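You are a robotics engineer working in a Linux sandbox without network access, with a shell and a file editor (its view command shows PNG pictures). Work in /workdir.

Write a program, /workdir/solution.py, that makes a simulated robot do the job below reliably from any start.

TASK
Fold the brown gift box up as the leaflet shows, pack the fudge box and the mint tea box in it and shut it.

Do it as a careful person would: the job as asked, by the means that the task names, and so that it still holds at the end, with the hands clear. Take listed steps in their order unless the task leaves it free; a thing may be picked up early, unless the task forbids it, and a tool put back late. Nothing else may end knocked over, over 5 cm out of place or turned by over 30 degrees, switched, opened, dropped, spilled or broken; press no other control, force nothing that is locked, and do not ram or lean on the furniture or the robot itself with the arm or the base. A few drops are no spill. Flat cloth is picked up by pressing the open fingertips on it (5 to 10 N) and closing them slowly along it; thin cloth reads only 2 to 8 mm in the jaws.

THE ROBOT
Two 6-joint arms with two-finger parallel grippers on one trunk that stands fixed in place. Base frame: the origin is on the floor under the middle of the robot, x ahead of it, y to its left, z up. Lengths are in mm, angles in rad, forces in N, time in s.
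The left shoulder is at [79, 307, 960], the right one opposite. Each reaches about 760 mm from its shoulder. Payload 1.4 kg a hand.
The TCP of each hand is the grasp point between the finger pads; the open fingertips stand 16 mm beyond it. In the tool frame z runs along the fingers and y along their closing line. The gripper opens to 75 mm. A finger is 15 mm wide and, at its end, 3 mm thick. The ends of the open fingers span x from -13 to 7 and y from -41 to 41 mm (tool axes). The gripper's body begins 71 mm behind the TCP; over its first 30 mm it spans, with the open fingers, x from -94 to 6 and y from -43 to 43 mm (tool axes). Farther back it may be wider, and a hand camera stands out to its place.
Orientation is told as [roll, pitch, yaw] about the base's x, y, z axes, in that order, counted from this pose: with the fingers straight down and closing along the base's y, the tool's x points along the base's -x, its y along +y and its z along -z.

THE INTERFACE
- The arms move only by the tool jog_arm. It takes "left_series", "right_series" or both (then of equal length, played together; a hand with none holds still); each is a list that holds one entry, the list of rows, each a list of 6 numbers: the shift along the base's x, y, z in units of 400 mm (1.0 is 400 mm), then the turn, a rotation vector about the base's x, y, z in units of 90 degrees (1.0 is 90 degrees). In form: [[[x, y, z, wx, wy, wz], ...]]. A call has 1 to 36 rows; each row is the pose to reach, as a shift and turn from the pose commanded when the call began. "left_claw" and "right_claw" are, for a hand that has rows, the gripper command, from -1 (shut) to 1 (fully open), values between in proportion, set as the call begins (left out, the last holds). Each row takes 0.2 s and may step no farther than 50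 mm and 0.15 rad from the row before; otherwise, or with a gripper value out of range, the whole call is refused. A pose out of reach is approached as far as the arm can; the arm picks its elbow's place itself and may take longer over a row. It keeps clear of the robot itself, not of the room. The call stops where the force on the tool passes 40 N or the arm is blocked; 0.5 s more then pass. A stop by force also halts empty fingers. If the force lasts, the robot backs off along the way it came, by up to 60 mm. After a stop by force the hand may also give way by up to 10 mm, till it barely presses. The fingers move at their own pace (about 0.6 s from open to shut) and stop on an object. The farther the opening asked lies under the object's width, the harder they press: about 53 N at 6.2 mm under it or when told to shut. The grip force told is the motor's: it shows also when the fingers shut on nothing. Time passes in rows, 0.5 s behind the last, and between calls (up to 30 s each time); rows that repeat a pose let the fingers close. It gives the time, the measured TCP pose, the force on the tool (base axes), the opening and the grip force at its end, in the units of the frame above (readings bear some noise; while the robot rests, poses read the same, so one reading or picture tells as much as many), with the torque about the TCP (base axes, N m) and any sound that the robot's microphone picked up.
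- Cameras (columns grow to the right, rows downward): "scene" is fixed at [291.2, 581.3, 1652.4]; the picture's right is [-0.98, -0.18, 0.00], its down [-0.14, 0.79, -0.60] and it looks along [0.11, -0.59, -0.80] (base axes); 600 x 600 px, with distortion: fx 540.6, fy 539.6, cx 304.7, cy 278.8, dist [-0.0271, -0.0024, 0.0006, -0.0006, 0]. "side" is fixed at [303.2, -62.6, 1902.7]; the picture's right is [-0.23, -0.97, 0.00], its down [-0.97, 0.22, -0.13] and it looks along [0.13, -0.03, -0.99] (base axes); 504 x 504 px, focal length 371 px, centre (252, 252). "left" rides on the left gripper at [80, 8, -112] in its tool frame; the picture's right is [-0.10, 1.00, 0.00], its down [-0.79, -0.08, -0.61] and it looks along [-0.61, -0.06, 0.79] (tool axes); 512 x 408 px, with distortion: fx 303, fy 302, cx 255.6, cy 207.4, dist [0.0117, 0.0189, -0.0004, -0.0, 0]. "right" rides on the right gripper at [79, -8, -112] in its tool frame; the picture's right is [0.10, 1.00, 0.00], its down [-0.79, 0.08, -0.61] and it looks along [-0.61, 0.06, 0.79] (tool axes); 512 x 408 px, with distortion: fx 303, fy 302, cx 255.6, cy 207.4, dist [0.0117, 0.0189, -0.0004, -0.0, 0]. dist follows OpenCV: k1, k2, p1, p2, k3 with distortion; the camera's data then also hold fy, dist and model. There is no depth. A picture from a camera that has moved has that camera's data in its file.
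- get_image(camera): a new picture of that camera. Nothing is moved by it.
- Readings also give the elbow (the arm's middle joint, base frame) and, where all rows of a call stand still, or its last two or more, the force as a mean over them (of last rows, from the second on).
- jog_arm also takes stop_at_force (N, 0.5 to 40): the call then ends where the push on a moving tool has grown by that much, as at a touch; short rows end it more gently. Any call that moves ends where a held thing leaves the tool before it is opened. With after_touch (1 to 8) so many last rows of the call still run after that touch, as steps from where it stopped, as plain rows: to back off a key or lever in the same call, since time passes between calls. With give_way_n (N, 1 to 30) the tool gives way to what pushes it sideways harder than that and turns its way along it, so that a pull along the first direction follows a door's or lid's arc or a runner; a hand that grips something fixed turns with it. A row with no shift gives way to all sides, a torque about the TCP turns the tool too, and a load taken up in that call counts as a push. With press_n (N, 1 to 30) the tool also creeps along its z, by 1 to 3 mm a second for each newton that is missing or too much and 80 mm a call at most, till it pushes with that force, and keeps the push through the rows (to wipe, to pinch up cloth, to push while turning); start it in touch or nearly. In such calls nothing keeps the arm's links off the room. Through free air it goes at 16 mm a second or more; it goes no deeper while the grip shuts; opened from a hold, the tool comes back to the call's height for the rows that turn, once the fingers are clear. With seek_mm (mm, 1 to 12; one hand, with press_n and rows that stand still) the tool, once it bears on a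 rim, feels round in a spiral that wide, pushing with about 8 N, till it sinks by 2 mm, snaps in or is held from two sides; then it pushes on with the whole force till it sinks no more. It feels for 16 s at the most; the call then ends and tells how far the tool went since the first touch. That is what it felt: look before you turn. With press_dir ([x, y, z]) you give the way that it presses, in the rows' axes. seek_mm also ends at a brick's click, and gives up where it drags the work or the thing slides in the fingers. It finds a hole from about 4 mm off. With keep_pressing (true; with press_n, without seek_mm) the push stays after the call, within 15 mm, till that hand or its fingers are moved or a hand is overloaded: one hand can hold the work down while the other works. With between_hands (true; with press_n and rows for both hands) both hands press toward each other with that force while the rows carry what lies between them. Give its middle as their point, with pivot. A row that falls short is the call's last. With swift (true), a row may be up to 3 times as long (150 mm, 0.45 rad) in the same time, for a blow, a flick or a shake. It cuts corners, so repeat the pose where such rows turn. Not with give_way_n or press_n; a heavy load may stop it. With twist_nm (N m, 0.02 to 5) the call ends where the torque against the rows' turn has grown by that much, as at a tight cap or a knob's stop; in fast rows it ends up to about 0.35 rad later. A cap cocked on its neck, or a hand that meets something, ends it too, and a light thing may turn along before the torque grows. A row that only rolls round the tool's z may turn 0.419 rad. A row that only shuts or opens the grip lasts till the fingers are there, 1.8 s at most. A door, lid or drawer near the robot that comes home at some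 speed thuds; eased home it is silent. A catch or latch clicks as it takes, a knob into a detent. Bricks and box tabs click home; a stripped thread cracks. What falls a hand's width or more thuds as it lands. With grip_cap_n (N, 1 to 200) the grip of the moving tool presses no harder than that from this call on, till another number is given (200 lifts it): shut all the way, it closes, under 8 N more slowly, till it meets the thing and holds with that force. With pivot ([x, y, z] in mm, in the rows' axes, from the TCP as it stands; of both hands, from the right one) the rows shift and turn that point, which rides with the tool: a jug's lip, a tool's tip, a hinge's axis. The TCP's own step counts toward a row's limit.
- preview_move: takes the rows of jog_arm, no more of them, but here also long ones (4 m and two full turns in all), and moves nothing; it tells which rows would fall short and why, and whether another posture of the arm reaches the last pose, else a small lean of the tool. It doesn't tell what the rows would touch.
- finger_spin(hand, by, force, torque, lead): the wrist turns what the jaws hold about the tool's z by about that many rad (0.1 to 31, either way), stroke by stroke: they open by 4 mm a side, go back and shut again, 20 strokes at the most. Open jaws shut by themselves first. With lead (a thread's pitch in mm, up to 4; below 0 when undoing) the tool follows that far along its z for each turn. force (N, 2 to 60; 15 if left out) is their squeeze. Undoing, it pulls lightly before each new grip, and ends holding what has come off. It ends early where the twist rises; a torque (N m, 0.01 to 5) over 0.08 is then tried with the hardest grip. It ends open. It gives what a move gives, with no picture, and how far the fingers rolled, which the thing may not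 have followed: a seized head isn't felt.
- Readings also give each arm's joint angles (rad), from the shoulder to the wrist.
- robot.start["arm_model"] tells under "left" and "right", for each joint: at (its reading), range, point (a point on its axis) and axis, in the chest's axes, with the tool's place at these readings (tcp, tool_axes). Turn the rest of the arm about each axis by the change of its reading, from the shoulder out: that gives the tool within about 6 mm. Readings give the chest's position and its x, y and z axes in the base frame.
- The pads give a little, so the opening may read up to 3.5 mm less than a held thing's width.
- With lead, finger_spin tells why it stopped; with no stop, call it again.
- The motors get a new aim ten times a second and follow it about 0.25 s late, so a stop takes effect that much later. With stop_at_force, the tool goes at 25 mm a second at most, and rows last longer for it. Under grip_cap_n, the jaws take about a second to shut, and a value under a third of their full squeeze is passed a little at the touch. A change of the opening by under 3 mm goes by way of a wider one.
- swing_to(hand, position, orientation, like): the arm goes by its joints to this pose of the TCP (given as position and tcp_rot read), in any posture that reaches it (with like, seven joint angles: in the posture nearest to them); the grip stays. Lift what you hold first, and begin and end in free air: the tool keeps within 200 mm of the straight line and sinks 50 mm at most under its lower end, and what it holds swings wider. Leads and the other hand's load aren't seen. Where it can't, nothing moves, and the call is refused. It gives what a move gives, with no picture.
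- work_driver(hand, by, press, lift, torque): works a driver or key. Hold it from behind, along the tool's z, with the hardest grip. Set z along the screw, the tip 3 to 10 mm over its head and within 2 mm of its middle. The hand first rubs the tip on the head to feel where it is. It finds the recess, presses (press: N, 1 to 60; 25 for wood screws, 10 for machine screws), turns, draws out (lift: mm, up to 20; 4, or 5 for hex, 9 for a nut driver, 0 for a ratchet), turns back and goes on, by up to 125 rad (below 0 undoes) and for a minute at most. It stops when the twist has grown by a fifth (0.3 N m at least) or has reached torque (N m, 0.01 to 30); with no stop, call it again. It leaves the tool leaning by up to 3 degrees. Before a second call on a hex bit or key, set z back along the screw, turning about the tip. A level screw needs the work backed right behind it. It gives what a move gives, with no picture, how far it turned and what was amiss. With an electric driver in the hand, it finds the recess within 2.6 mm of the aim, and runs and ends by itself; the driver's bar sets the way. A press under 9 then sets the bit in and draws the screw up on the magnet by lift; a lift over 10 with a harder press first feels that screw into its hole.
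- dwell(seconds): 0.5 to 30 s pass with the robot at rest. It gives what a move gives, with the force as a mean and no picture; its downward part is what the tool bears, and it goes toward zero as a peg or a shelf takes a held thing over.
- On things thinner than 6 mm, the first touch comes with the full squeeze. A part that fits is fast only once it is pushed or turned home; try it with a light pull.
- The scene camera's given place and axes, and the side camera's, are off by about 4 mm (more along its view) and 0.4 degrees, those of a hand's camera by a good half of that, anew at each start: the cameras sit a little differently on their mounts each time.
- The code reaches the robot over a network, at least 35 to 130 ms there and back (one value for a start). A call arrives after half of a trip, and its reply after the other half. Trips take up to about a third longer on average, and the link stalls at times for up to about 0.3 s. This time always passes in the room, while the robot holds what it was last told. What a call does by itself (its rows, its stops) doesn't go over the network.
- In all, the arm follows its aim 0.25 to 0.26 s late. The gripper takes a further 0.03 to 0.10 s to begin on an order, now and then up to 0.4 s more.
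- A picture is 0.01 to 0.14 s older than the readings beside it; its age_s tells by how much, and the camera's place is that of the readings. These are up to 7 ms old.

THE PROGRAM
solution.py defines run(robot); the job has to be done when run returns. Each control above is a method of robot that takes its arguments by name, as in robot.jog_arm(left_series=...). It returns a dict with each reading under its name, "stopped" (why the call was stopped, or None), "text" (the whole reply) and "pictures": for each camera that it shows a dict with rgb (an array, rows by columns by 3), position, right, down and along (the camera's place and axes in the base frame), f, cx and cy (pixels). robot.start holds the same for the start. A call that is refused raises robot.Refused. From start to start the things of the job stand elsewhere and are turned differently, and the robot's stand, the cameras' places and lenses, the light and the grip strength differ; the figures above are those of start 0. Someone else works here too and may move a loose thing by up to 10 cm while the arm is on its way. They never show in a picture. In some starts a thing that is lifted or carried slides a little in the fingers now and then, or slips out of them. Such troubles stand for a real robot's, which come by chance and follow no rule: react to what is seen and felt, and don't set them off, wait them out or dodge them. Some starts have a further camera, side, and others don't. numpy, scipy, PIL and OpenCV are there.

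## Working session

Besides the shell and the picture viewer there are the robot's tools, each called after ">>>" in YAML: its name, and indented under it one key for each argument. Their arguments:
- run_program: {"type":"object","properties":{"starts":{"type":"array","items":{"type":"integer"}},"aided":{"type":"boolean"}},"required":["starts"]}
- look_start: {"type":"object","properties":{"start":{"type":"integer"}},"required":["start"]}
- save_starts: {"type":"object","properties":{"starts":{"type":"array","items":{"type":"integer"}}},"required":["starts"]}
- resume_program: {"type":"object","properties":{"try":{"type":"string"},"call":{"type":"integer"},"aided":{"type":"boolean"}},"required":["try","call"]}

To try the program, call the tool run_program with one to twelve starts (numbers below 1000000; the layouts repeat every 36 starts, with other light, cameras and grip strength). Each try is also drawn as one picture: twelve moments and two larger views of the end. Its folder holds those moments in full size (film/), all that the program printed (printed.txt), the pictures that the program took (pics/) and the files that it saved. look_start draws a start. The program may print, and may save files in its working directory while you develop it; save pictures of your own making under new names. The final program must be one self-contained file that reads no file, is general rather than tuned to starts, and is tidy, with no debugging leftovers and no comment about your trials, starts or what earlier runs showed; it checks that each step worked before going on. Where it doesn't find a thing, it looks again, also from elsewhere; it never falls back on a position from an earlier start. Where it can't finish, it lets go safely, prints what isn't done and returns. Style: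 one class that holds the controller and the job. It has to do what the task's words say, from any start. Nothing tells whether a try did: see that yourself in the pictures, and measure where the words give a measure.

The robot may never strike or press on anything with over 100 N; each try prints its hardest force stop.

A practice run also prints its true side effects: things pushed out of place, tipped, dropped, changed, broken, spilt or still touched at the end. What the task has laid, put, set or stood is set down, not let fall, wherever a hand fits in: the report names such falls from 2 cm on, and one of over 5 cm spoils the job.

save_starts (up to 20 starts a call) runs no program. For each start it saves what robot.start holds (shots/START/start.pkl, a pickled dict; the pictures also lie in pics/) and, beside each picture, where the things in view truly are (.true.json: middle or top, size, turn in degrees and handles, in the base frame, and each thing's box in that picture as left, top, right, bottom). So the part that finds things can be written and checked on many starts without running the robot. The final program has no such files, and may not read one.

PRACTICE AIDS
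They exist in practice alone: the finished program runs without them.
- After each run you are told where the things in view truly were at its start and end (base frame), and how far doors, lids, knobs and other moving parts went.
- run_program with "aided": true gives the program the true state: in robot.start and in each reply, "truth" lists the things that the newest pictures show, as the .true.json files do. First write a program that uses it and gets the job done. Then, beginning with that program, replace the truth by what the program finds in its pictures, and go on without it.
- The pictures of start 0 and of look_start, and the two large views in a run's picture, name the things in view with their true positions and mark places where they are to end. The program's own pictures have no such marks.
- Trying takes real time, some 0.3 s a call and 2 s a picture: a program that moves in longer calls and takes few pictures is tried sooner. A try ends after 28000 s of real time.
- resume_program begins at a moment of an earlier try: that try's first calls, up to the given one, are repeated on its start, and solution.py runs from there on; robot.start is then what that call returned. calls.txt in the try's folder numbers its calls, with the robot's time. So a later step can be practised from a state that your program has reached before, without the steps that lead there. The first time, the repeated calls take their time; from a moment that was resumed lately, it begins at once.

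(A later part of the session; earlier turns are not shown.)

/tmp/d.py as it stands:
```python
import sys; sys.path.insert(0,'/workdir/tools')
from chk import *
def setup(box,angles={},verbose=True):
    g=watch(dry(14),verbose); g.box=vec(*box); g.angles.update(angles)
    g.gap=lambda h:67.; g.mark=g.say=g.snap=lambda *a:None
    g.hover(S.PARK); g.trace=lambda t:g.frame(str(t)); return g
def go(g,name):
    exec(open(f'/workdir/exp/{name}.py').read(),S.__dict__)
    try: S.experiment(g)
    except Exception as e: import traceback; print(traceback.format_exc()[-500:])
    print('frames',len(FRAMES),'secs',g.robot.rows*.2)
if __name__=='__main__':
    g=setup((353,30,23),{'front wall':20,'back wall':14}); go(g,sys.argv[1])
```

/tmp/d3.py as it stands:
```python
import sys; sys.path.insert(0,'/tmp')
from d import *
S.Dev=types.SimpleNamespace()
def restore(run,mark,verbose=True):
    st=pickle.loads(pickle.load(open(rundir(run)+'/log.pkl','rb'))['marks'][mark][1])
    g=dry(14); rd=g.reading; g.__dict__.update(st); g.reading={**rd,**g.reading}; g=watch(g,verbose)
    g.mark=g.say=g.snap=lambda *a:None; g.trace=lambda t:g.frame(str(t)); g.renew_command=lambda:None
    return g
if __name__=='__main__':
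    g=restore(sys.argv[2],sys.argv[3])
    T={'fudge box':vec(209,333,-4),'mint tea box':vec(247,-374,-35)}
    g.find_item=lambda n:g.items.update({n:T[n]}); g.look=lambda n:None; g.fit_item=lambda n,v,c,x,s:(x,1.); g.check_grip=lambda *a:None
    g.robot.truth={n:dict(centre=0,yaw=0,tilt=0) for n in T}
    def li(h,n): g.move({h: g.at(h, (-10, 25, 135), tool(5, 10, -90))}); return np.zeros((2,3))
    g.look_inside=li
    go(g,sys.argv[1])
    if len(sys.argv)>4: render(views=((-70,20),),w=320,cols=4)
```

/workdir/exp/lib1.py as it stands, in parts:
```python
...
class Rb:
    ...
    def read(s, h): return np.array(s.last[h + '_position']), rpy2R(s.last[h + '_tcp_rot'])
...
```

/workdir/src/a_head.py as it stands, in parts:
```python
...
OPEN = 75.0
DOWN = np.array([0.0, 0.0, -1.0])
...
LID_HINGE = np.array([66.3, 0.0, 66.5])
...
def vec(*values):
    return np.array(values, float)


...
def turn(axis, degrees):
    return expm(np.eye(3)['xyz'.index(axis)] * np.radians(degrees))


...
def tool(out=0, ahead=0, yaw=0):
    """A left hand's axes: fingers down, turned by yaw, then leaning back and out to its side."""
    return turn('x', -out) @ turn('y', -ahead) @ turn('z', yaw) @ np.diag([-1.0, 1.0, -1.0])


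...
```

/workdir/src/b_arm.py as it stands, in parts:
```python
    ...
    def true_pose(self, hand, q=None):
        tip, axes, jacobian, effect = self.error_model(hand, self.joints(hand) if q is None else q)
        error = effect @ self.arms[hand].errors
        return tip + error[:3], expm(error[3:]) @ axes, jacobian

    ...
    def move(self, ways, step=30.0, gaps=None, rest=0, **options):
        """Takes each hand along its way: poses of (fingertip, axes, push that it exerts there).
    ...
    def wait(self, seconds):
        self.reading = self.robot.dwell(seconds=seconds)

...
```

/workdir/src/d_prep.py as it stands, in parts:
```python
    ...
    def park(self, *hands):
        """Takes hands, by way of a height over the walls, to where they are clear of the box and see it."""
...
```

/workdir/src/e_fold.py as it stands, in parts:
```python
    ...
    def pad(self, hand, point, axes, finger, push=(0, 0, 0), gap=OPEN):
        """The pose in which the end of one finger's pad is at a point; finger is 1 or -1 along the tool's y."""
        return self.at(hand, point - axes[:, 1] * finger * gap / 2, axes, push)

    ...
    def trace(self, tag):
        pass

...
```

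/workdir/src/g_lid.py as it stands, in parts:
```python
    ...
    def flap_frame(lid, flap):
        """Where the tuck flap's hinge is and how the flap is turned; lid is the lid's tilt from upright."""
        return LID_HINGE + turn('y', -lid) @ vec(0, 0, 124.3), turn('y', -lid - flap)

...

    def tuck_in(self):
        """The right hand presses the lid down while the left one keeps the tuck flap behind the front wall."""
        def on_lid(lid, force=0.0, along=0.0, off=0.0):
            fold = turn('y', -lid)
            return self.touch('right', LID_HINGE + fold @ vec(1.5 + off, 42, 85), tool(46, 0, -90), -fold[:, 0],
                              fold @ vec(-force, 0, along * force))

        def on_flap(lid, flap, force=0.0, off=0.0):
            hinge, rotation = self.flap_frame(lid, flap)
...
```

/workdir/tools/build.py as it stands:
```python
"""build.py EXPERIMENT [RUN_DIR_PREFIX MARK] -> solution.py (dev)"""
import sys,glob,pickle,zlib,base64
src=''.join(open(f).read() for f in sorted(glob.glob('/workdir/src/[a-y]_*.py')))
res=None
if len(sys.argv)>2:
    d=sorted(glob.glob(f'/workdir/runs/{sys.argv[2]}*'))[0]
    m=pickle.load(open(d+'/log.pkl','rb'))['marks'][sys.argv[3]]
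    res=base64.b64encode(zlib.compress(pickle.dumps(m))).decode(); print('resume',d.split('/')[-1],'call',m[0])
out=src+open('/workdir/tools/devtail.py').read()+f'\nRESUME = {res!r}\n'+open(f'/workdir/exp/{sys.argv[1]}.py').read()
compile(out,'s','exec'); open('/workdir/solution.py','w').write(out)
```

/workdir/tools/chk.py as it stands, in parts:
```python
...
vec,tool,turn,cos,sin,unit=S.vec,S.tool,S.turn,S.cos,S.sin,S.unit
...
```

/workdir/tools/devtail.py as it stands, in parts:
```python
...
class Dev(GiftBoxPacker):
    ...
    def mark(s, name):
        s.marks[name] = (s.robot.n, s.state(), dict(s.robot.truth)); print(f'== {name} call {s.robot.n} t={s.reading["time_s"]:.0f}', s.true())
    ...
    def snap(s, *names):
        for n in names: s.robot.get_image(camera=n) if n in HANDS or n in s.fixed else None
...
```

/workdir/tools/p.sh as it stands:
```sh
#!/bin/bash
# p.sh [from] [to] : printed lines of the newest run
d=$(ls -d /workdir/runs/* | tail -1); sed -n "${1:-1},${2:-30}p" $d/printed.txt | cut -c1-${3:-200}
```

```bash
cd /workdir && python3 - <<'E'
s=open('src/g_lid.py').read()
a=s.index('    def tuck_in(self):')
s=s[:a]+'''    def tuck_in(self, hand):
        """Presses the lid down with an open hand astride its ridge, and pinches the tuck flap in behind the front wall."""
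        def contacts(lid, flap):
            hinge, rotation = self.flap_frame(lid, flap)
            return hinge + rotation @ vec(1.5, 0, 35), hinge + turn('y', -lid) @ vec(1.5, 0, -45)

        def finger(point, side, ahead, gap, force):
            axes = turn('y', -ahead) @ tool(35, 0, -90)
            corner = axes @ vec(-7, 0, 0) if axes[2, 0] > 0 else axes @ vec(6, 0, 0)
            return self.pad(hand, point - corner, axes, side * np.sign(axes[0, 1]), force * DOWN, gap)

        def on_flap(lid, flap, force, above=0.0):
            return finger(contacts(lid, flap)[0] - above * DOWN, -1, np.interp(lid, (12, 54), (5, -10)), OPEN, force)

        def pinch(lid, flap, force):
            front, rear = contacts(lid, flap)
            span = rear - front
            return finger(rear, 1, np.degrees(np.arctan2(span[2], span[0])), np.linalg.norm(span), force), np.linalg.norm(span)

        def on_lid(lid, ahead, force, gap=OPEN, above=0.0):
            return finger(contacts(lid, 90)[1] - above * DOWN, 1, ahead, gap, force)

        lid, flap = self.angles['lid'], self.angles['tuck flap']
        self.move({hand: [on_flap(lid, flap, 0, 45), on_flap(lid, flap, 0, 10)]}, gaps={hand: OPEN})
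        for stages in (((lid, flap, 0), (22, 52, 2.5), (33, 60, 4.5)), ((45, 60, 4.8), (54, 60, 5))):
            self.move({hand: [on_flap(*stage) for stage in stages]}, step=8, rest=1)
            self.trace(f'flap {stages[-1]}')
        more = 0.0
        for lid, flap in ((54, 62), (54, 72), (54, 83), (54, 94), (54, 104), (55, 113), (62, 113), (70, 113)):
            pose, gap = pinch(lid, flap, 5.5 + more)
            self.move({hand: pose}, step=8, rest=2, gaps={hand: gap})
            more += np.clip(0.15 * (self.true_pose(hand)[0][2] - pose[0][2]), -1.5, 1.5)
            self.angles.update({'lid': lid, 'tuck flap': flap})
            self.trace(f'pinch {lid} {flap} {gap:.0f} {more:.1f} {self.reading[hand + "_gripper_force"]}')
        for lid, ahead, gap in ((71, 28, 54), (72, 15, 64), (75, 5, OPEN)):
            self.move({hand: on_lid(lid, ahead, 7 + more, gap)}, step=8, gaps={hand: gap})
            self.trace(f'open {lid}')
        self.move({hand: [on_lid(82, 0, 9 + more), on_lid(90, 0, 11 + more), on_lid(91, 0, 14)]}, step=5, rest=2)
        self.trace('shut')
        self.wait(6)
        self.trace('shut')
        self.move({hand: [on_lid(90, 0, 0), on_lid(90, 0, 0, above=50)]}, step=8, rest=1)
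        self.trace('off')
'''
open('src/g_lid.py','w').write(s)
E
cat > exp/l4.py <<'E'
def experiment(g):
    Dev.only = 'lid|tuck|front wall|back wall'; Dev.fine = 0
    g.angles['lid'] = 13; g.angles['tuck flap'] = 42
    g.tuck_in('left')
    g.park()
    g.wait(10)
    g.mark('tucked')
    g.snap('left', 'right', 'scene')
E
python3 /tmp/d3.py l4 050 creased r
```

```text
call 2 tuck_in<experiment : l.f-/tufl, l.f+/li, l.f+/tufl
call 3 tuck_in<experiment : l.f+/li, l.f+/tufl, l.body/tufl, l.stalk/tufl, l.wrist/tufl
call 4 tuck_in<experiment : l.f+/tufl, l.body/tufl, l.wrist/tufl
call 6 tuck_in<experiment : l.f-/tufl
call 7 tuck_in<experiment : l.f-/tufl
call 8 tuck_in<experiment : l.f-/tufl
call 9 tuck_in<experiment : l.f-/tufl
call 10 tuck_in<experiment : l.f+/li
call 11 tuck_in<experiment : l.f+/li
call 15 tuck_in<experiment : l.f+/li
call 16 tuck_in<experiment : l.f+/li
frames 16 secs 44.5
```

View /workdir/v/a.png

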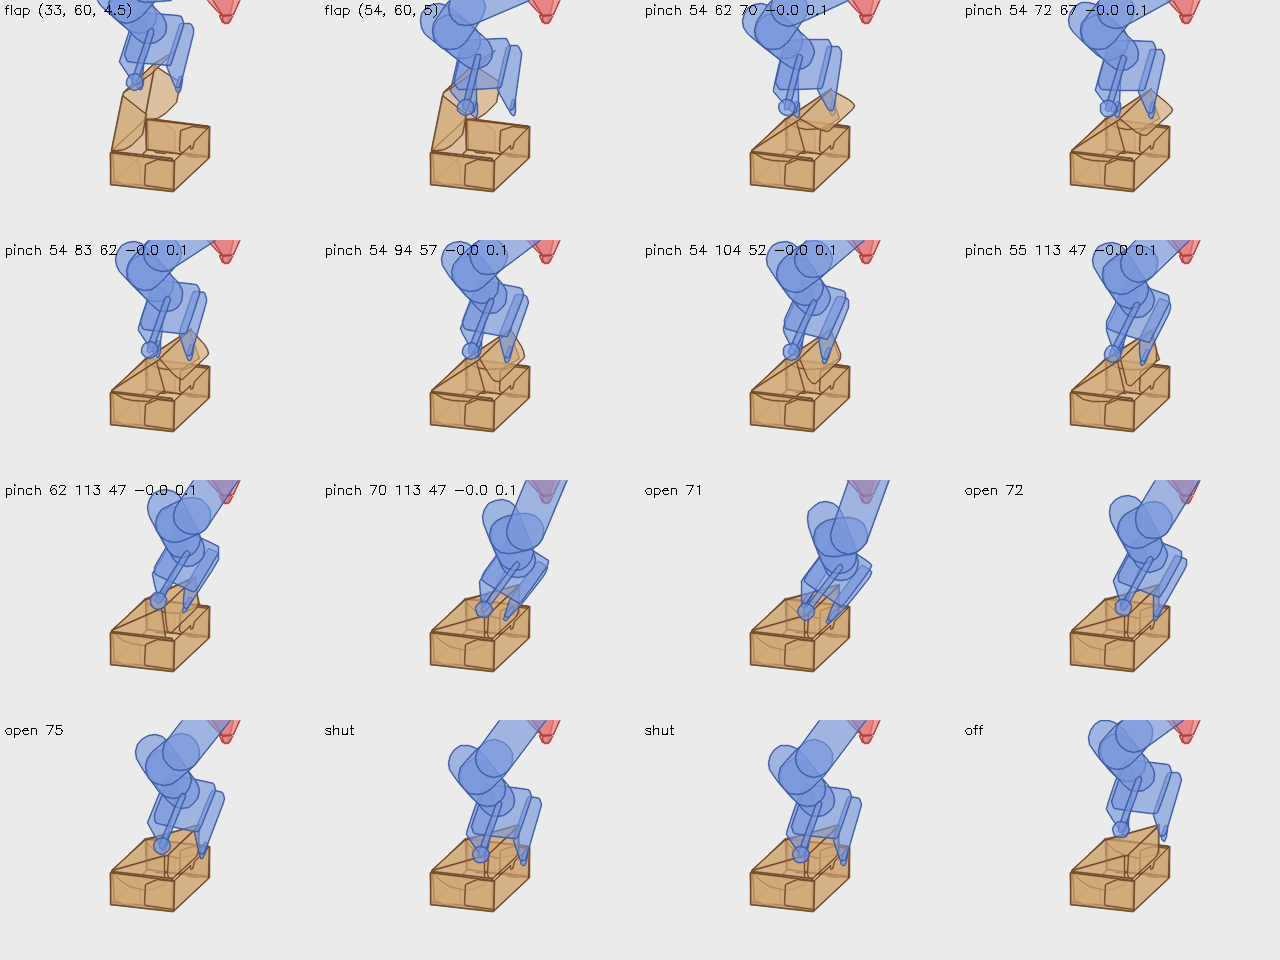

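```bash
cd /workdir && python3 tools/build.py l4 050 creased
```

```text
resume 050_start14 call 434
```

>>> resume_program:
  try: "050_start14"
  call: 434
  aided: true

```text
start 14: the program ran to its end; ended at 781 s after 22 calls; force stops 0; side effects: none; picture: runs/051_start14/film.png
truly, at the start (base frame, mm): brown gift box middle [305.0, -44.0, 741.0], turned -75.0 degrees; fudge box middle [209.0, 333.0, 750.0], turned -4.0 degrees; brown gift box inside top [309.0, -43.0, 743.0], turned -75.0 degrees; mint tea box middle [247.0, -374.0, 750.0], turned 145.0 degrees; brown gift box left outer wall middle [268.0, 87.0, 741.0], turned to 0.0 degrees (shut 90.0, open 0.0); brown gift box left back ear middle [362.0, 105.0, 741.0], turned to 0.0 degrees (shut 90.0, open 0.0); brown gift box left wall top middle [259.0, 122.0, 741.0], turned to 0.0 degrees (shut 90.0, open 0.0); brown gift box left inner wall middle [249.0, 156.0, 741.0], turned to 0.0 degrees (shut 90.0, open 0.0); brown gift box back wall middle [398.0, -18.0, 741.0], turned to -0.0 degrees (shut 90.0, open 0.0); brown gift box left front ear middle [179.0, 55.0, 741.0], turned to -0.0 degrees (shut 90.0, open 0.0); brown gift box left lid wing middle [459.0, 119.0, 741.0], turned to 0.0 degrees (shut 90.0, open 0.0); brown gift box right front ear middle [247.0, -193.0, 741.0], turned to -0.0 degrees (shut 90.0, open 0.0); brown gift box right outer wall middle [341.0, -175.0, 741.0], turned to 0.0 degrees (shut 90.0, open 0.0); brown gift box right wall top middle [351.0, -210.0, 741.0], turned to 0.0 degrees (shut 90.0, open 0.0); brown gift box front wall middle [212.0, -70.0, 741.0], turned to 0.0 degrees (shut 90.0, open 0.0); brown gift box lid middle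 [489.0, 7.0, 741.0], turned to -0.0 degrees (shut 90.0, open 0.0)
truly, at the end (base frame, mm): brown gift box middle [426.0, -8.0, 741.0], turned -85.0 degrees; fudge box middle [426.0, 38.0, 753.0], turned 4.0 degrees; mint tea box middle [438.0, -46.0, 753.0], turned -176.0 degrees; box leaflet middle [629.0, -363.0, 873.0], turned -96.0 degrees; brown gift box right lid wing middle [429.0, -100.0, 821.0], turned to 90.0 degrees (shut 90.0, open 0.0); brown gift box right wall top middle [434.0, -108.0, 807.0], turned to 79.1 degrees (shut 90.0, open 0.0); brown gift box left wall top middle [418.0, 92.0, 807.0], turned to 81.4 degrees (shut 90.0, open 0.0); brown gift box left lid wing middle [415.0, 84.0, 821.0], turned to 88.3 degrees (shut 90.0, open 0.0); brown gift box right front ear middle [399.0, -111.0, 772.0], turned to 89.6 degrees (shut 90.0, open 0.0); brown gift box right outer wall middle [434.0, -111.0, 774.0], turned to 89.7 degrees (shut 90.0, open 0.0); brown gift box right inner wall middle [433.0, -104.0, 776.0], turned to 100.1 degrees (shut 90.0, open 0.0); brown gift box left outer wall middle [417.0, 95.0, 774.0], turned to 89.6 degrees (shut 90.0, open 0.0); brown gift box left inner wall middle [418.0, 88.0, 776.0], turned to 97.9 degrees (shut 90.0, open 0.0); brown gift box tuck flap middle [355.0, -14.0, 874.0], turned to 34.2 degrees (shut 90.0, open 0.0); brown gift box lid middle [436.0, -7.0, 841.0], turned to 55.6 degrees (shut 90.0, open 0.0); brown gift box front wall middle [362.0, -13.0, 774.0], turned to 90.8 degrees (shut 90.0, open 0.0)
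truly, parts that move: brown gift box left outer wall turns from 90 (shut) to 0 (open) degrees: 0 at the start, 0 to 89.6 on the way, 89.6 at the end; brown gift box left back ear turns from 90 (shut) to 0 (open) degrees: 0 at the start, 0 to 0 on the way, 0 at the end; brown gift box left wall top turns from 90 (shut) to 0 (open) degrees: 0 at the start, 0 to 81.6 on the way, 81.4 at the end; brown gift box left inner wall turns from 90 (shut) to 0 (open) degrees: 0 at the start, 0 to 97.9 on the way, 97.9 at the end; brown gift box back wall turns from 90 (shut) to 0 (open) degrees: -0 at the start, -0 to 91.2 on the way, 91.2 at the end; brown gift box left front ear turns from 90 (shut) to 0 (open) degrees: -0 at the start, -0 to -0 on the way, -0 at the end; brown gift box left lid wing turns from 90 (shut) to 0 (open) degrees: 0 at the start, 0 to 89 on the way, 88.3 at the end; brown gift box right front ear turns from 90 (shut) to 0 (open) degrees: -0 at the start, -0 to 89.6 on the way, 89.6 at the end
#436 flap (33, 60, 4.5) L[ -3  -3 164] e[-4  2 -8] a2 F[1 0 2] g75.3 | bawa=91 frwa=90 Lliwi=88 li=42 Rliwi=90 tufl=48 box[396, -4, 741]-1/0
#437 flap (54, 60, 5) L[-33   1 111] e[ -4   6 -13] a2 F[ 1 -1  3] g75.3 | bawa=91 frwa=90 Lliwi=88 li=64 Rliwi=90 tufl=47 box[396, -3, 741]-1/0
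#438 pinch 54 62 70 -1.5 0.1 L[-34   1 109] e[ -3   5 -15] a2 F[ 2 -1  3] g70.0 | bawa=91 frwa=90 Lliwi=89 li=67 Rliwi=90 tufl=45 box[396, -3, 741]-1/0
#439 pinch 54 72 67 -3.0 0.2 L[-38   2 107] e[ -8   7 -14] a3 F[ 2 -2  1] g66.8 | bawa=91 frwa=90 Lliwi=89 li=68 Rliwi=90 tufl=45 box[396, -3, 741]-1/0
#440 pinch 54 83 62 -4.5 0.5 L[-39   2 108] e[-10   7 -10] a4 F[ 2 -1  1] g62.2 | bawa=91 frwa=90 Lliwi=89 li=69 Rliwi=90 tufl=45 box[396, -3, 741]-1/0
#441 pinch 54 94 57 -5.4 0.5 L[-37   0 110] e[-11   5  -6] a3 F[0 1 1] g57.1 | bawa=91 frwa=90 Lliwi=89 li=69 Rliwi=90 tufl=46 box[401, -4, 741]-1/0
#442 pinch 54 104 52 -5.8 0.5 L[-31  -4 112] e[-7  1 -2] a2 F[1 0 1] g52.3 | bawa=91 frwa=90 Lliwi=89 li=69 Rliwi=90 tufl=46 box[411, -6, 741]1/0
#443 pinch 55 113 47 -6.0 0.1 L[-29  -6 110] e[-7 -1 -2] a2 F[ 0 -1  1] g47.2 | bawa=91 frwa=90 Lliwi=89 li=70 Rliwi=90 tufl=46 box[416, -7, 741]2/0
#444 pinch 62 113 47 -5.9 0.1 L[-30  -8 102] e[-3 -3  1] a1 F[0 0 0] g47.2 | bawa=91 frwa=90 Lliwi=89 li=75 Rliwi=90 tufl=46 box[419, -8, 741]3/0
#445 pinch 70 113 47 -5.6 0.4 L[-34  -8  90] e[-3 -3  2] a1 F[1 0 1] g47.2 | bawa=91 frwa=90 Lliwi=89 li=80 Rliwi=90 tufl=46 box[423, -8, 741]4/0
#446 open 71 L[-42  -4  77] e[-8  1 -7] a2 F[-1  0  3] g54.4 | bawa=91 frwa=90 Lliwi=89 li=82 Rliwi=90 tufl=46 box[423, -8, 741]4/0
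#447 open 72 L[-36  -5  87] e[ 4  0 -1] a1 F[-1  2  1] g64.4 | bawa=91 frwa=90 Lliwi=89 li=77 Rliwi=90 tufl=43 box[426, -8, 741]5/0
#448 open 75 L[-39  -4  89] e[8 1 0] a2 F[-2  1  1] g75.1 | bawa=91 frwa=90 Lliwi=89 li=78 Rliwi=90 tufl=43 box[426, -8, 741]5/0
#449 shut L[-41  -4  77] e[9 1 7] a3 F[-4  2 17] g74.9 R[-11 348 190] e[-1  1  0] a0 F[0 0 0] g0.0 | bawa=91 frwa=90 Lliwi=89 li=87 Rliwi=90 tufl=29 box[426, -8, 741]5/0
#450 shut L[-41  -4  77] e[10  1  7] a3 F[-3  2 17] g75.0 R[-11 348 190] e[-1  1  0] a0 F[-1 -1  0] g0.0 | bawa=91 frwa=91 Lliwi=89 li=87 Rliwi=90 tufl=29 box[426, -8, 741]5/0
#451 off L[-46  -4 119] e[ 5  1 -2] a1 F[ 1 -1 -1] g75.0 | bawa=91 frwa=91 Lliwi=88 li=65 Rliwi=90 tufl=34 box[426, -8, 741]5/0
== tucked call 453 t=781 bawa=91 frwa=91 Lliwi=88 li=56 Rliwi=90 tufl=34 box[426, -8, 741]5/0
```

```bash
cd /workdir && python3 - <<'E'
s=open('src/g_lid.py').read()
a=s.index('    def tuck_in(self')
s=s[:a]+'''    def tuck_in(self, hand):
        """Presses the lid down with an open hand astride its ridge, and pinches the tuck flap in behind the front wall."""
        def contacts(lid, flap):
            hinge, rotation = self.flap_frame(lid, flap)
            return hinge + rotation @ vec(1.5, 0, 46), hinge + turn('y', -lid) @ vec(1.5, 0, -44)

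        def finger(point, side, ahead, gap, push):
            axes = turn('y', -ahead) @ tool(35, 0, -90)
            corner = axes @ vec(-7, 0, 0) if axes[2, 0] > 0 else axes @ vec(6, 0, 0)
            return self.pad(hand, point - corner, axes, side * np.sign(axes[0, 1]), push, gap)

        def on_flap(lid, flap, back=0.0, down=0.0, above=0.0):
            return finger(contacts(lid, flap)[0] - above * DOWN, -1, np.interp(lid, (0, 30), (5, -12)), OPEN, (back, 0, -down))

        def pinch(lid, flap, back, down):
            front, rear = contacts(lid, flap)
            span = rear - front
            gap = np.linalg.norm(span)
            return finger(rear, 1, np.degrees(np.arctan2(span[2], span[0])), gap, (back, 0, -down)), gap

        def on_lid(lid, ahead, force, gap=OPEN, above=0.0):
            return finger(contacts(lid, 90)[1] - above * DOWN, 1, ahead, gap, force * DOWN)

        lid, flap = self.angles['lid'], self.angles['tuck flap']
        self.move({hand: [on_flap(lid, flap, above=40), on_flap(lid, flap, above=10)]}, gaps={hand: OPEN})
        for stages in (((lid, flap), (11, 66, -1.3, 2.6)), ((25, 80, 0.4, 4.2), (34, 86, 1.2, 4.5))):
            self.move({hand: [on_flap(*stage) for stage in stages]}, step=8, rest=1)
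            self.trace(f'flap {stages[-1]}')
        for lid, flap, back, down in ((35, 90, 0.8, 4.4), (38, 98, 0, 4.2), (42, 106, -0.5, 4), (47, 114, -0.5, 3.8),
                                      (60, 114, -0.5, 3.5), (70, 114, 0, 3.5)):
            pose, gap = pinch(lid, flap, back, down)
            self.move({hand: pose}, step=8, rest=2, gaps={hand: gap})
            self.angles.update({'lid': lid, 'tuck flap': flap})
            self.trace(f'pinch {lid} {flap} {gap:.0f} {self.reading[hand + "_gripper_force"]}')
        for lid, ahead, gap in ((70, 30, 57), (71, 15, 66), (74, 5, OPEN)):
            self.move({hand: on_lid(lid, ahead, 4.5, gap)}, step=8, gaps={hand: gap})
            self.trace(f'open {lid}')
        self.move({hand: [on_lid(82, 0, 6), on_lid(90, 0, 8), on_lid(91, 0, 12)]}, step=5, rest=2)
        self.trace('shut')
        self.wait(6)
        self.trace('shut')
        self.move({hand: [on_lid(90, 0, 0), on_lid(90, 0, 0, above=50)]}, step=8, rest=1)
        self.trace('off')
'''
open('src/g_lid.py','w').write(s)
E
sed -i "s/g.angles\['lid'\] = 13; g.angles\['tuck flap'\] = 42/g.angles['lid'] = -1; g.angles['tuck flap'] = 46; print(g.box)/" exp/l4.py
python3 /tmp/d3.py l4 047 flap; python3 tools/build.py l4 047 flap
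```

```text
[416.2   2.1  -0.7]
Traceback (most recent call last):
  File "/tmp/d.py", line 9, in go
    try: S.experiment(g)
         ~~~~~~~~~~~~^^^
  File "<string>", line 4, in experiment
  File "sol", line 1277, in tuck_in
  File "sol", line 237, in move
RuntimeError: the left arm cannot reach [ 482.   23. 1004.]

frames 0 secs 0.0
resume 047_start14 call 432
```

```bash
cd /workdir && python3 - <<'E'
s=open('src/g_lid.py').read()
s=s.replace("axes = turn('y', -ahead) @ tool(35, 0, -90)","axes = turn('y', -ahead) @ tool(np.interp(point[2], (130, 240), (35, 52)), 0, -90)")
s=s.replace("np.interp(lid, (0, 30), (5, -12))","np.interp(lid, (0, 30), (12, -12))").replace("above=40","above=30")
open('src/g_lid.py','w').write(s)
E
python3 /tmp/d3.py l4 047 flap; python3 tools/build.py l4 047 flap
```

```text
[416.2   2.1  -0.7]
call 2 tuck_in<experiment : l.f-/tufl
call 3 tuck_in<experiment : l.f+/tufl, l.body/tufl
call 4 tuck_in<experiment : l.f+/tufl, l.body/tufl
call 5 tuck_in<experiment : l.f+/li, l.f-/tufl
call 6 tuck_in<experiment : l.f+/li, l.f-/tufl
call 7 tuck_in<experiment : l.f+/li, l.f-/tufl
call 8 tuck_in<experiment : l.f+/li, l.f+/tufl
call 9 tuck_in<experiment : l.f+/li, l.f+/tufl
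call 13 tuck_in<experiment : l.f+/li
call 14 tuck_in<experiment : l.f+/li
frames 14 secs 43.300000000000004
resume 047_start14 call 432
```

>>> resume_program:
  try: "047_start14"
  call: 432
  aided: true

```text
start 14: the program ran to its end; ended at 751 s after 15 calls; force stops 0; side effects: welcome box lid is still touched; welcome box flap is still touched; welcome box does not stay where it was left; welcome fudge does not stay where it was left; picture: runs/052_start14/film.png
truly, at the start (base frame, mm): brown gift box middle [305.0, -44.0, 741.0], turned -75.0 degrees; fudge box middle [209.0, 333.0, 750.0], turned -4.0 degrees; brown gift box inside top [309.0, -43.0, 743.0], turned -75.0 degrees; mint tea box middle [247.0, -374.0, 750.0], turned 145.0 degrees; brown gift box left outer wall middle [268.0, 87.0, 741.0], turned to 0.0 degrees (shut 90.0, open 0.0); brown gift box left back ear middle [362.0, 105.0, 741.0], turned to 0.0 degrees (shut 90.0, open 0.0); brown gift box left wall top middle [259.0, 122.0, 741.0], turned to 0.0 degrees (shut 90.0, open 0.0); brown gift box left inner wall middle [249.0, 156.0, 741.0], turned to 0.0 degrees (shut 90.0, open 0.0); brown gift box back wall middle [398.0, -18.0, 741.0], turned to -0.0 degrees (shut 90.0, open 0.0); brown gift box left front ear middle [179.0, 55.0, 741.0], turned to -0.0 degrees (shut 90.0, open 0.0); brown gift box left lid wing middle [459.0, 119.0, 741.0], turned to 0.0 degrees (shut 90.0, open 0.0); brown gift box right front ear middle [247.0, -193.0, 741.0], turned to -0.0 degrees (shut 90.0, open 0.0); brown gift box right outer wall middle [341.0, -175.0, 741.0], turned to 0.0 degrees (shut 90.0, open 0.0); brown gift box right wall top middle [351.0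, -210.0, 741.0], turned to 0.0 degrees (shut 90.0, open 0.0); brown gift box front wall middle [212.0, -70.0, 741.0], turned to 0.0 degrees (shut 90.0, open 0.0); brown gift box lid middle [489.0, 7.0, 741.0], turned to -0.0 degrees (shut 90.0, open 0.0)
truly, at the end (base frame, mm): brown gift box middle [421.0, -13.0, 766.0], turned -91.0 degrees; fudge box middle [422.0, 32.0, 779.0], turned 0.0 degrees; brown gift box inside top [425.0, -13.0, 766.0], turned -91.0 degrees; mint tea box middle [428.0, -52.0, 775.0], turned 179.0 degrees; brown gift box lid middle [477.0, -14.0, 850.0], turned to 62.1 degrees (shut 90.0, open 0.0); brown gift box tuck flap middle [415.0, -13.0, 898.0], turned to 65.7 degrees (shut 90.0, open 0.0); brown gift box front wall middle [375.0, -12.0, 821.0], turned to 90.1 degrees (shut 90.0, open 0.0); brown gift box left lid wing middle [459.0, 79.0, 838.0], turned to 88.3 degrees (shut 90.0, open 0.0); brown gift box left wall top middle [449.0, 87.0, 827.0], turned to 81.1 degrees (shut 90.0, open 0.0); brown gift box left inner wall middle [436.0, 83.0, 798.0], turned to 98.2 degrees (shut 90.0, open 0.0); brown gift box back wall middle [496.0, -15.0, 770.0], turned to 83.8 degrees (shut 90.0, open 0.0); brown gift box right lid wing middle [454.0, -106.0, 838.0], turned to 89.9 degrees (shut 90.0, open 0.0); brown gift box left outer wall middle [436.0, 90.0, 796.0], turned to 89.6 degrees (shut 90.0, open 0.0); brown gift box right wall top middle [444.0, -114.0, 827.0], turned to 78.8 degrees (shut 90.0, open 0.0); brown gift box right inner wall middle [432.0, -110.0, 798.0], turned to 100.5 degrees (shut 90.0, open 0.0); brown gift box right outer wall middle [431.0, -117.0, 796.0], turned to 89.7 degrees (shut 90.0, open 0.0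)
truly, parts that move: brown gift box left outer wall turns from 90 (shut) to 0 (open) degrees: 0 at the start, 0 to 89.6 on the way, 89.6 at the end; brown gift box left back ear turns from 90 (shut) to 0 (open) degrees: 0 at the start, 0 to 0 on the way, 0 at the end; brown gift box left wall top turns from 90 (shut) to 0 (open) degrees: 0 at the start, 0 to 81.6 on the way, 81.1 at the end; brown gift box left inner wall turns from 90 (shut) to 0 (open) degrees: 0 at the start, 0 to 98.2 on the way, 98.2 at the end; brown gift box back wall turns from 90 (shut) to 0 (open) degrees: -0 at the start, -0 to 91.2 on the way, 83.8 at the end; brown gift box left front ear turns from 90 (shut) to 0 (open) degrees: -0 at the start, -0 to -0 on the way, -0 at the end; brown gift box left lid wing turns from 90 (shut) to 0 (open) degrees: 0 at the start, 0 to 88.3 on the way, 88.3 at the end; brown gift box right front ear turns from 90 (shut) to 0 (open) degrees: -0 at the start, -0 to -0 on the way, -0 at the end
35 90 66 2.4 L[ 15  -1 142] e[25  3  1] a5 F[3 1 4] g65.6 | bawa=91 frwa=90 Lliwi=87 li=5 Rliwi=90 tufl=66 box[410, -5, 741]2/0
   #437 NOTE ['stopped in row 3 (left hand): the held thing left the tool; the commanded pose is now the measured one']
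#438 pinch 38 98 61 4.3 L[  2  -3 140] e[14  2  5] a2 F[ 3 -1  8] g62.2 | bawa=91 frwa=90 Lliwi=87 li=5 Rliwi=90 tufl=69 box[395, -7, 741]3/0
   #439 NOTE ['stopped in row 3 (left hand): the held thing left the tool; the commanded pose is now the measured one']
#440 pinch 42 106 57 9.7 L[ -6  -7 138] e[ 9 -2 10] a2 F[ 3 -1  9] g57.5 | bawa=91 frwa=90 Lliwi=87 li=8 Rliwi=90 tufl=73 box[389, -9, 741]3/0
#441 pinch 47 114 52 24.9 L[ -9  -6 133] e[ 8 -1 14] a1 F[-1  0 13] g55.2 | bawa=91 frwa=90 Lliwi=87 li=13 Rliwi=90 tufl=76 box[388, -9, 742]3/0
#442 pinch 60 114 52 25.2 L[-18  -6 120] e[ 8 -1 22] a2 F[-5  2 14] g55.2 | bawa=91 frwa=90 Lliwi=87 li=32 Rliwi=90 tufl=76 box[389, -9, 746]3/4
#443 pinch 70 114 52 30.4 L[-13  -8 103] e[18 -3 21] a4 F[-2  1 10] g55.2 | bawa=87 frwa=90 Lliwi=88 li=60 Rliwi=90 tufl=75 box[392, -9, 758]3/15
#444 open 70 L[-10  -9 107] e[25 -4 23] a7 F[ 0 -2  7] g60.0 | bawa=88 frwa=90 Lliwi=88 li=44 Rliwi=90 tufl=69 box[411, -12, 743]0/1
#445 open 71 L[ -3 -10 114] e[39 -5 25] a9 F[-3  4 11] g66.4 | bawa=88 frwa=90 Lliwi=87 li=40 Rliwi=90 tufl=67 box[412, -13, 746]0/5
#446 open 74 L[ -3 -11 116] e[45 -6 25] a10 F[-3  2 12] g75.1 | bawa=88 frwa=90 Lliwi=87 li=34 Rliwi=90 tufl=66 box[415, -13, 743]-1/2
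   #447 NOTE ['stopped in row 8 (left hand): the arm was blocked (hand on something outside); the commanded pose is now the measured one']
on.py", line 1290, in tuck_in
    self.move({hand: [on_lid(82, 0, 6), on_lid(90, 0, 8), on_lid(91, 0, 12)]}, step=5, rest=2)
    ~~~~~~~~~^^^^^^^^^^^^^^^^^^^^^^^^^^^^^^^^^^^^^^^^^^^^^^^^^^^^^^^^^^^^^^^^^^^^^^^^^^^^^^^^^
  File "solution.py", line 244, in move
    self.play({hand: path + path[-1:] * rest for hand, path in paths.items()}, gaps, **options)
    ~~~~~~~~~^^^^^^^^^^^^^^^^^^^^^^^^^^^^^^^^^^^^^^^^^^^^^^^^^^^^^^^^^^^^^^^^^^^^^^^^^^^^^^^^^^
  File "solution.py", line 327, in play
    raise RuntimeError(f'the arms stopped: {reason}')
RuntimeError: the arms stopped: stopped in row 8 (left hand): the arm was blocked (hand on something outside); the commanded pose is now the measured one

#447 died L[ 24 -15 109] e[0 0 0] a0 F[-1  0  3] g75.0 R[-31 347 192] e[0 0 0] a0 F[0 0 0] g0.0 | bawa=84 frwa=90 Lliwi=88 li=62 Rliwi=90 tufl=66 box[421, -13, 766]-1/23
```

```bash
cd /workdir && tools/p.sh 1 4 240
```

```text
[416.2   2.1  -0.7]
#434 flap (11, 66, -1.3, 2.6) L[ 28  -3 206] e[-8  1 -1] a2 F[0 0 4] g75.3 | bawa=90 frwa=90 Lliwi=87 li=12 Rliwi=90 tufl=71 box[412, -3, 741]-1/0
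#435 flap (34, 86, 1.2, 4.5) L[ 11  -1 142] e[18  4 -1] a4 F[-3  3  2] g75.3 | bawa=91 frwa=90 Lliwi=87 li=7 Rliwi=90 tufl=61 box[412, -3, 741]-1/0
#436 pinch 35 90 66 2.4 L[ 15  -1 142] e[25  3  1] a5 F[3 1 4] g65.6 | bawa=91 frwa=90 Lliwi=87 li=5 Rliwi=90 tufl=66 box[410, -5, 741]2/0
```

View /workdir/runs/052_start14/film.png

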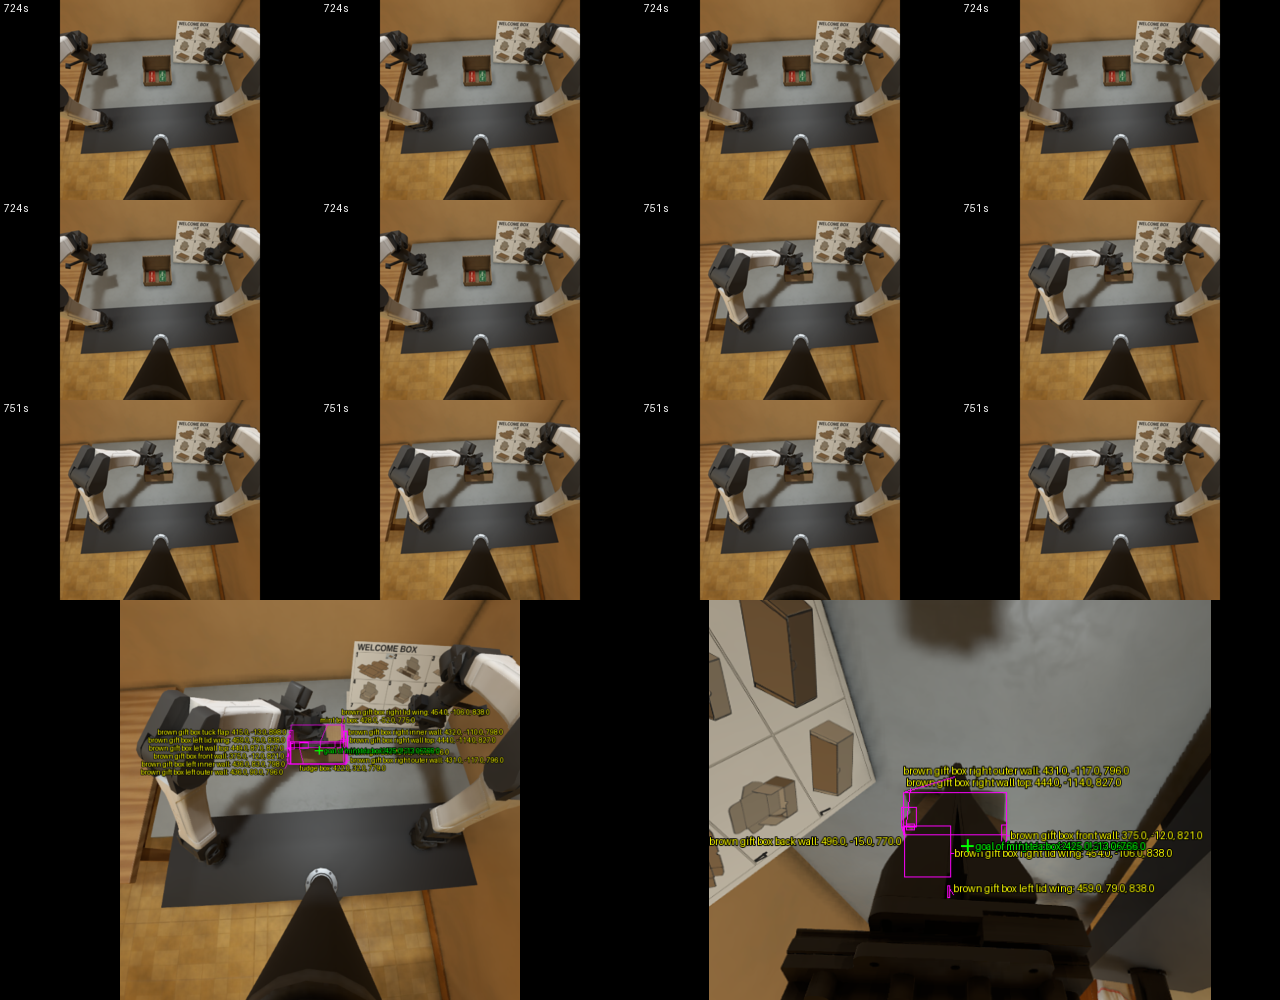

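```bash
cd /workdir && python3 - <<'E'
s=open('src/g_lid.py').read()
s=s.replace("vec(1.5, 0, 46)","vec(1.5, 0, 47)")
s=s.replace("np.interp(lid, (0, 30), (12, -12))","np.interp(lid, (10, 40), (8, -13))")
s=s.replace("(((lid, flap), (11, 66, -1.3, 2.6)), ((25, 80, 0.4, 4.2), (34, 86, 1.2, 4.5)))","(((lid, flap), (22, 54, -0.5, 1.5)), ((33, 63, 0, 2.8), (41, 68, 0, 3.2)))")
s=s.replace("""((35, 90, 0.8, 4.4), (38, 98, 0, 4.2), (42, 106, -0.5, 4), (47, 114, -0.5, 3.8),
                                      (60, 114, -0.5, 3.5), (70, 114, 0, 3.5))""","""((44, 78, 0, 3.6), (47, 88, 0, 3.8), (50, 97, 0, 3.8), (52, 106, 0, 3.8), (55, 114, 0, 3.8),
                                      (63, 114, 0, 3.7), (70, 114, 0, 3.7))""")
open('src/g_lid.py','w').write(s)
E
sed -i "s/g.angles\['lid'\] = -1; g.angles\['tuck flap'\] = 46; print(g.box)/g.angles['lid'] = 13; g.angles['tuck flap'] = 42/" exp/l4.py
python3 /tmp/d3.py l4 050 creased | grep -v "tufl\|/li"; python3 tools/build.py l4 050 creased
```

```text
frames 15 secs 43.800000000000004
resume 050_start14 call 434
```

>>> resume_program:
  try: "050_start14"
  call: 434
  aided: true

```text
start 14: the program ran to its end; ended at 780 s after 21 calls; force stops 0; side effects: none; picture: runs/053_start14/film.png
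truly, at the start (base frame, mm): brown gift box middle [305.0, -44.0, 741.0], turned -75.0 degrees; fudge box middle [209.0, 333.0, 750.0], turned -4.0 degrees; brown gift box inside top [309.0, -43.0, 743.0], turned -75.0 degrees; mint tea box middle [247.0, -374.0, 750.0], turned 145.0 degrees; brown gift box left outer wall middle [268.0, 87.0, 741.0], turned to 0.0 degrees (shut 90.0, open 0.0); brown gift box left back ear middle [362.0, 105.0, 741.0], turned to 0.0 degrees (shut 90.0, open 0.0); brown gift box left wall top middle [259.0, 122.0, 741.0], turned to 0.0 degrees (shut 90.0, open 0.0); brown gift box left inner wall middle [249.0, 156.0, 741.0], turned to 0.0 degrees (shut 90.0, open 0.0); brown gift box back wall middle [398.0, -18.0, 741.0], turned to -0.0 degrees (shut 90.0, open 0.0); brown gift box left front ear middle [179.0, 55.0, 741.0], turned to -0.0 degrees (shut 90.0, open 0.0); brown gift box left lid wing middle [459.0, 119.0, 741.0], turned to 0.0 degrees (shut 90.0, open 0.0); brown gift box right front ear middle [247.0, -193.0, 741.0], turned to -0.0 degrees (shut 90.0, open 0.0); brown gift box right outer wall middle [341.0, -175.0, 741.0], turned to 0.0 degrees (shut 90.0, open 0.0); brown gift box right wall top middle [351.0, -210.0, 741.0], turned to 0.0 degrees (shut 90.0, open 0.0); brown gift box front wall middle [212.0, -70.0, 741.0], turned to 0.0 degrees (shut 90.0, open 0.0); brown gift box lid middle [489.0, 7.0, 741.0], turned to -0.0 degrees (shut 90.0, open 0.0)
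truly, at the end (base frame, mm): brown gift box middle [417.0, -1.0, 741.0], turned -91.0 degrees; fudge box middle [421.0, 44.0, 753.0], turned -1.0 degrees; mint tea box middle [424.0, -40.0, 753.0], turned 178.0 degrees; box leaflet middle [629.0, -363.0, 873.0], turned -96.0 degrees; brown gift box right wall top middle [415.0, -102.0, 807.0], turned to 79.1 degrees (shut 90.0, open 0.0); brown gift box right lid wing middle [412.0, -93.0, 822.0], turned to 90.0 degrees (shut 90.0, open 0.0); brown gift box left lid wing middle [414.0, 91.0, 822.0], turned to 88.3 degrees (shut 90.0, open 0.0); brown gift box left wall top middle [418.0, 99.0, 807.0], turned to 81.4 degrees (shut 90.0, open 0.0); brown gift box right outer wall middle [415.0, -105.0, 774.0], turned to 89.7 degrees (shut 90.0, open 0.0); brown gift box left outer wall middle [418.0, 102.0, 774.0], turned to 89.6 degrees (shut 90.0, open 0.0); brown gift box right inner wall middle [415.0, -98.0, 776.0], turned to 100.2 degrees (shut 90.0, open 0.0); brown gift box left inner wall middle [418.0, 95.0, 776.0], turned to 97.9 degrees (shut 90.0, open 0.0); brown gift box tuck flap middle [347.0, 0.0, 875.0], turned to 35.3 degrees (shut 90.0, open 0.0); brown gift box lid middle [427.0, -2.0, 841.0], turned to 54.8 degrees (shut 90.0, open 0.0); brown gift box front wall middle [353.0, -1.0, 774.0], turned to 91.2 degrees (shut 90.0, open 0.0)
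truly, parts that move: brown gift box left outer wall turns from 90 (shut) to 0 (open) degrees: 0 at the start, 0 to 89.6 on the way, 89.6 at the end; brown gift box left back ear turns from 90 (shut) to 0 (open) degrees: 0 at the start, 0 to 0 on the way, 0 at the end; brown gift box left wall top turns from 90 (shut) to 0 (open) degrees: 0 at the start, 0 to 81.5 on the way, 81.4 at the end; brown gift box left inner wall turns from 90 (shut) to 0 (open) degrees: 0 at the start, 0 to 97.9 on the way, 97.9 at the end; brown gift box back wall turns from 90 (shut) to 0 (open) degrees: -0 at the start, -0 to 91.2 on the way, 91.2 at the end; brown gift box left front ear turns from 90 (shut) to 0 (open) degrees: -0 at the start, -0 to -0 on the way, -0 at the end; brown gift box left lid wing turns from 90 (shut) to 0 (open) degrees: 0 at the start, 0 to 89 on the way, 88.3 at the end; brown gift box right front ear turns from 90 (shut) to 0 (open) degrees: -0 at the start, -0 to -0 on the way, -0 at the end
#436 flap (22, 54, -0.5, 1.5) L[ 10  -4 197] e[-2  1 -2] a1 F[-1  1  2] g75.3 | bawa=91 frwa=90 Lliwi=87 li=27 Rliwi=90 tufl=45 box[396, -4, 741]-1/0
#437 flap (41, 68, 0, 3.2) L[-28  -2 137] e[-5  2 -4] a1 F[-3  1  1] g75.3 | bawa=91 frwa=90 Lliwi=88 li=49 Rliwi=90 tufl=55 box[396, -4, 741]-1/0
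#438 pinch 44 78 73 0.0 L[-37  -2 122] e[-12   3 -10] a4 F[ 2 -2  3] g75.3 | bawa=91 frwa=90 Lliwi=88 li=57 Rliwi=90 tufl=53 box[396, -4, 741]-1/0
#439 pinch 47 88 68 0.3 L[-41   1 111] e[-16   6 -13] a4 F[ 1 -1  1] g68.4 | bawa=91 frwa=90 Lliwi=88 li=64 Rliwi=90 tufl=54 box[396, -3, 741]-1/0
#440 pinch 50 97 63 0.7 L[-45   3 100] e[-20   8 -17] a5 F[ 0 -1  1] g62.3 | bawa=91 frwa=90 Lliwi=89 li=71 Rliwi=90 tufl=54 box[397, -3, 741]-1/0
#441 pinch 52 106 57 0.3 L[-45   4  93] e[-20   9 -19] a6 F[ 0 -1  2] g57.4 | bawa=91 frwa=90 Lliwi=89 li=75 Rliwi=90 tufl=53 box[401, -3, 741]-1/0
#442 pinch 55 114 52 0.3 L[-45   5  85] e[-21  10 -21] a6 F[0 0 1] g52.3 | bawa=91 frwa=90 Lliwi=89 li=79 Rliwi=90 tufl=52 box[409, -2, 741]-1/0
#443 pinch 63 114 52 0.1 L[-49   7  71] e[-20  12 -22] a6 F[0 0 1] g52.3 | bawa=91 frwa=90 Lliwi=89 li=85 Rliwi=90 tufl=49 box[411, -3, 741]-1/0
#444 pinch 70 114 52 0.1 L[-44   4  65] e[-13   9 -17] a5 F[-1  1  3] g52.3 | bawa=91 frwa=91 Lliwi=89 li=86 Rliwi=90 tufl=58 box[415, -3, 741]1/0
#445 open 70 L[-47   4  68] e[-12   9 -16] a3 F[0 0 0] g57.5 | bawa=91 frwa=91 Lliwi=89 li=86 Rliwi=90 tufl=44 box[416, -3, 741]1/0
#446 open 71 L[-48   4  75] e[ -7   9 -14] a3 F[-3  2  2] g66.5 | bawa=91 frwa=91 Lliwi=89 li=85 Rliwi=90 tufl=43 box[416, -3, 741]1/0
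#447 open 74 L[-51   4  78] e[ -3   9 -12] a2 F[-1  2  1] g75.0 | bawa=91 frwa=91 Lliwi=89 li=86 Rliwi=90 tufl=43 box[416, -3, 741]1/0
#448 shut L[-51   3  78] e[0 8 8] a2 F[-6  4 19] g74.6 R[-11 348 190] e[-1  1  0] a0 F[0 0 0] g0.0 | bawa=91 frwa=91 Lliwi=89 li=88 Rliwi=90 tufl=31 box[416, -3, 741]1/0
#449 shut L[-51   3  77] e[0 8 7] a2 F[-5  4 20] g74.7 R[-11 348 190] e[-1  1  0] a0 F[-1  0  1] g0.0 | bawa=91 frwa=91 Lliwi=89 li=88 Rliwi=90 tufl=29 box[417, -3, 741]1/0
#450 off L[-48  -3 117] e[ 4  2 -4] a1 F[ 0  0 -2] g74.8 | bawa=91 frwa=91 Lliwi=88 li=65 Rliwi=90 tufl=34 box[417, -3, 741]1/0
== tucked call 452 t=779 bawa=91 frwa=91 Lliwi=88 li=55 Rliwi=90 tufl=35 box[417, -1, 741]-1/0
```

```bash
cd /workdir && python3 - <<'E'
s=open('src/g_lid.py').read()
a=s.index('    def tuck_in(self')
s=s[:a]+'''    def tuck_in(self, hand):
        """Folds the tuck flap in with one finger, backs the lid with the other and carries both down between the jaws."""
        def finger(point, side, ahead, gap, back=0.0, down=0.0):
            axes = turn('y', -ahead) @ tool(np.interp(point[2], (130, 240), (35, 54)), 0, -90)
            return self.pad(hand, point - 6 * axes[:, 0], axes, side * np.sign(axes[0, 1]), (back, 0, -down), gap)

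        def astride(lid, flap, ahead, back=0.0, down=0.0, off=0.0):
            hinge, rotation = self.flap_frame(lid, flap)
            point, normal = hinge + rotation @ vec(1.5 + off, 0, 46), turn('y', -lid)[:, 0]
            gap = min((1.5 + (hinge - point) @ normal) / cos(lid - ahead), OPEN) if flap > 90 else OPEN
            return finger(point, -1, ahead, gap, back, down), gap

        def on_lid(lid, ahead, down, gap=OPEN, off=0.0):
            return finger(LID_HINGE + turn('y', -lid) @ vec(1.5 + off, 0, 80), 1, ahead, gap, 0, down)

        lid, flap = self.angles['lid'], self.angles['tuck flap']
        self.move({hand: [astride(lid, flap, 14, off=off)[0] for off in (35, 10)]}, gaps={hand: OPEN})
        for stage in ((lid, flap, 12), (6, 60, 6, -0.8, 1.8), (9, 80, 0, 0, 3.6), (10, 95, -4, 1.0, 4.6), (14, 107, -7, 0.8, 4.8),
                      (22, 115, -9, 0, 4.5), (40, 115, 7, 0, 3), (54, 115, 21, 0, 2.3), (62, 115, 29, 0, 2.3), (70, 115, 36, 0, 2.3)):
            pose, gap = astride(*stage)
            self.move({hand: pose}, step=8, rest=1, gaps={hand: gap} if abs(gap - self.gap(hand)) > 3.2 else None)
            self.angles.update({'lid': stage[0], 'tuck flap': stage[1]})
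            self.trace(f'{stage[:3]} {gap:.0f} {self.reading[hand + "_gripper_force"]}')
        for lid, ahead, gap in ((70, 30, 57), (71, 15, 66), (74, 5, OPEN)):
            self.move({hand: on_lid(lid, ahead, 3, gap)}, step=8, gaps={hand: gap})
            self.trace(f'open {lid}')
        self.move({hand: [on_lid(82, 0, 4), on_lid(90, 0, 6), on_lid(91, 0, 9)]}, step=5, rest=2)
        self.trace('shut')
        self.wait(6)
        self.move({hand: [on_lid(90, 0, 0), on_lid(90, 0, 0, off=50)]}, step=8, rest=1)
        self.trace('off')
'''
open('src/g_lid.py','w').write(s)
E
sed -i "s/g.angles\['lid'\] = 13; g.angles\['tuck flap'\] = 42/g.angles['lid'] = -1; g.angles['tuck flap'] = 46/" exp/l4.py
python3 /tmp/d3.py l4 047 flap r| grep -v "tufl\|/li"; python3 tools/build.py l4 047 flap; python3 - <<'E'
import sys; sys.path.insert(0,'/workdir/tools')
from chk import *
print(tool(35,0,-90).round(2))
E
```

```text
frames 15 secs 43.1
resume 047_start14 call 432
[[-0.   1.   0. ]
 [ 0.8  0.  -0.6]
 [-0.6 -0.  -0.8]]
```

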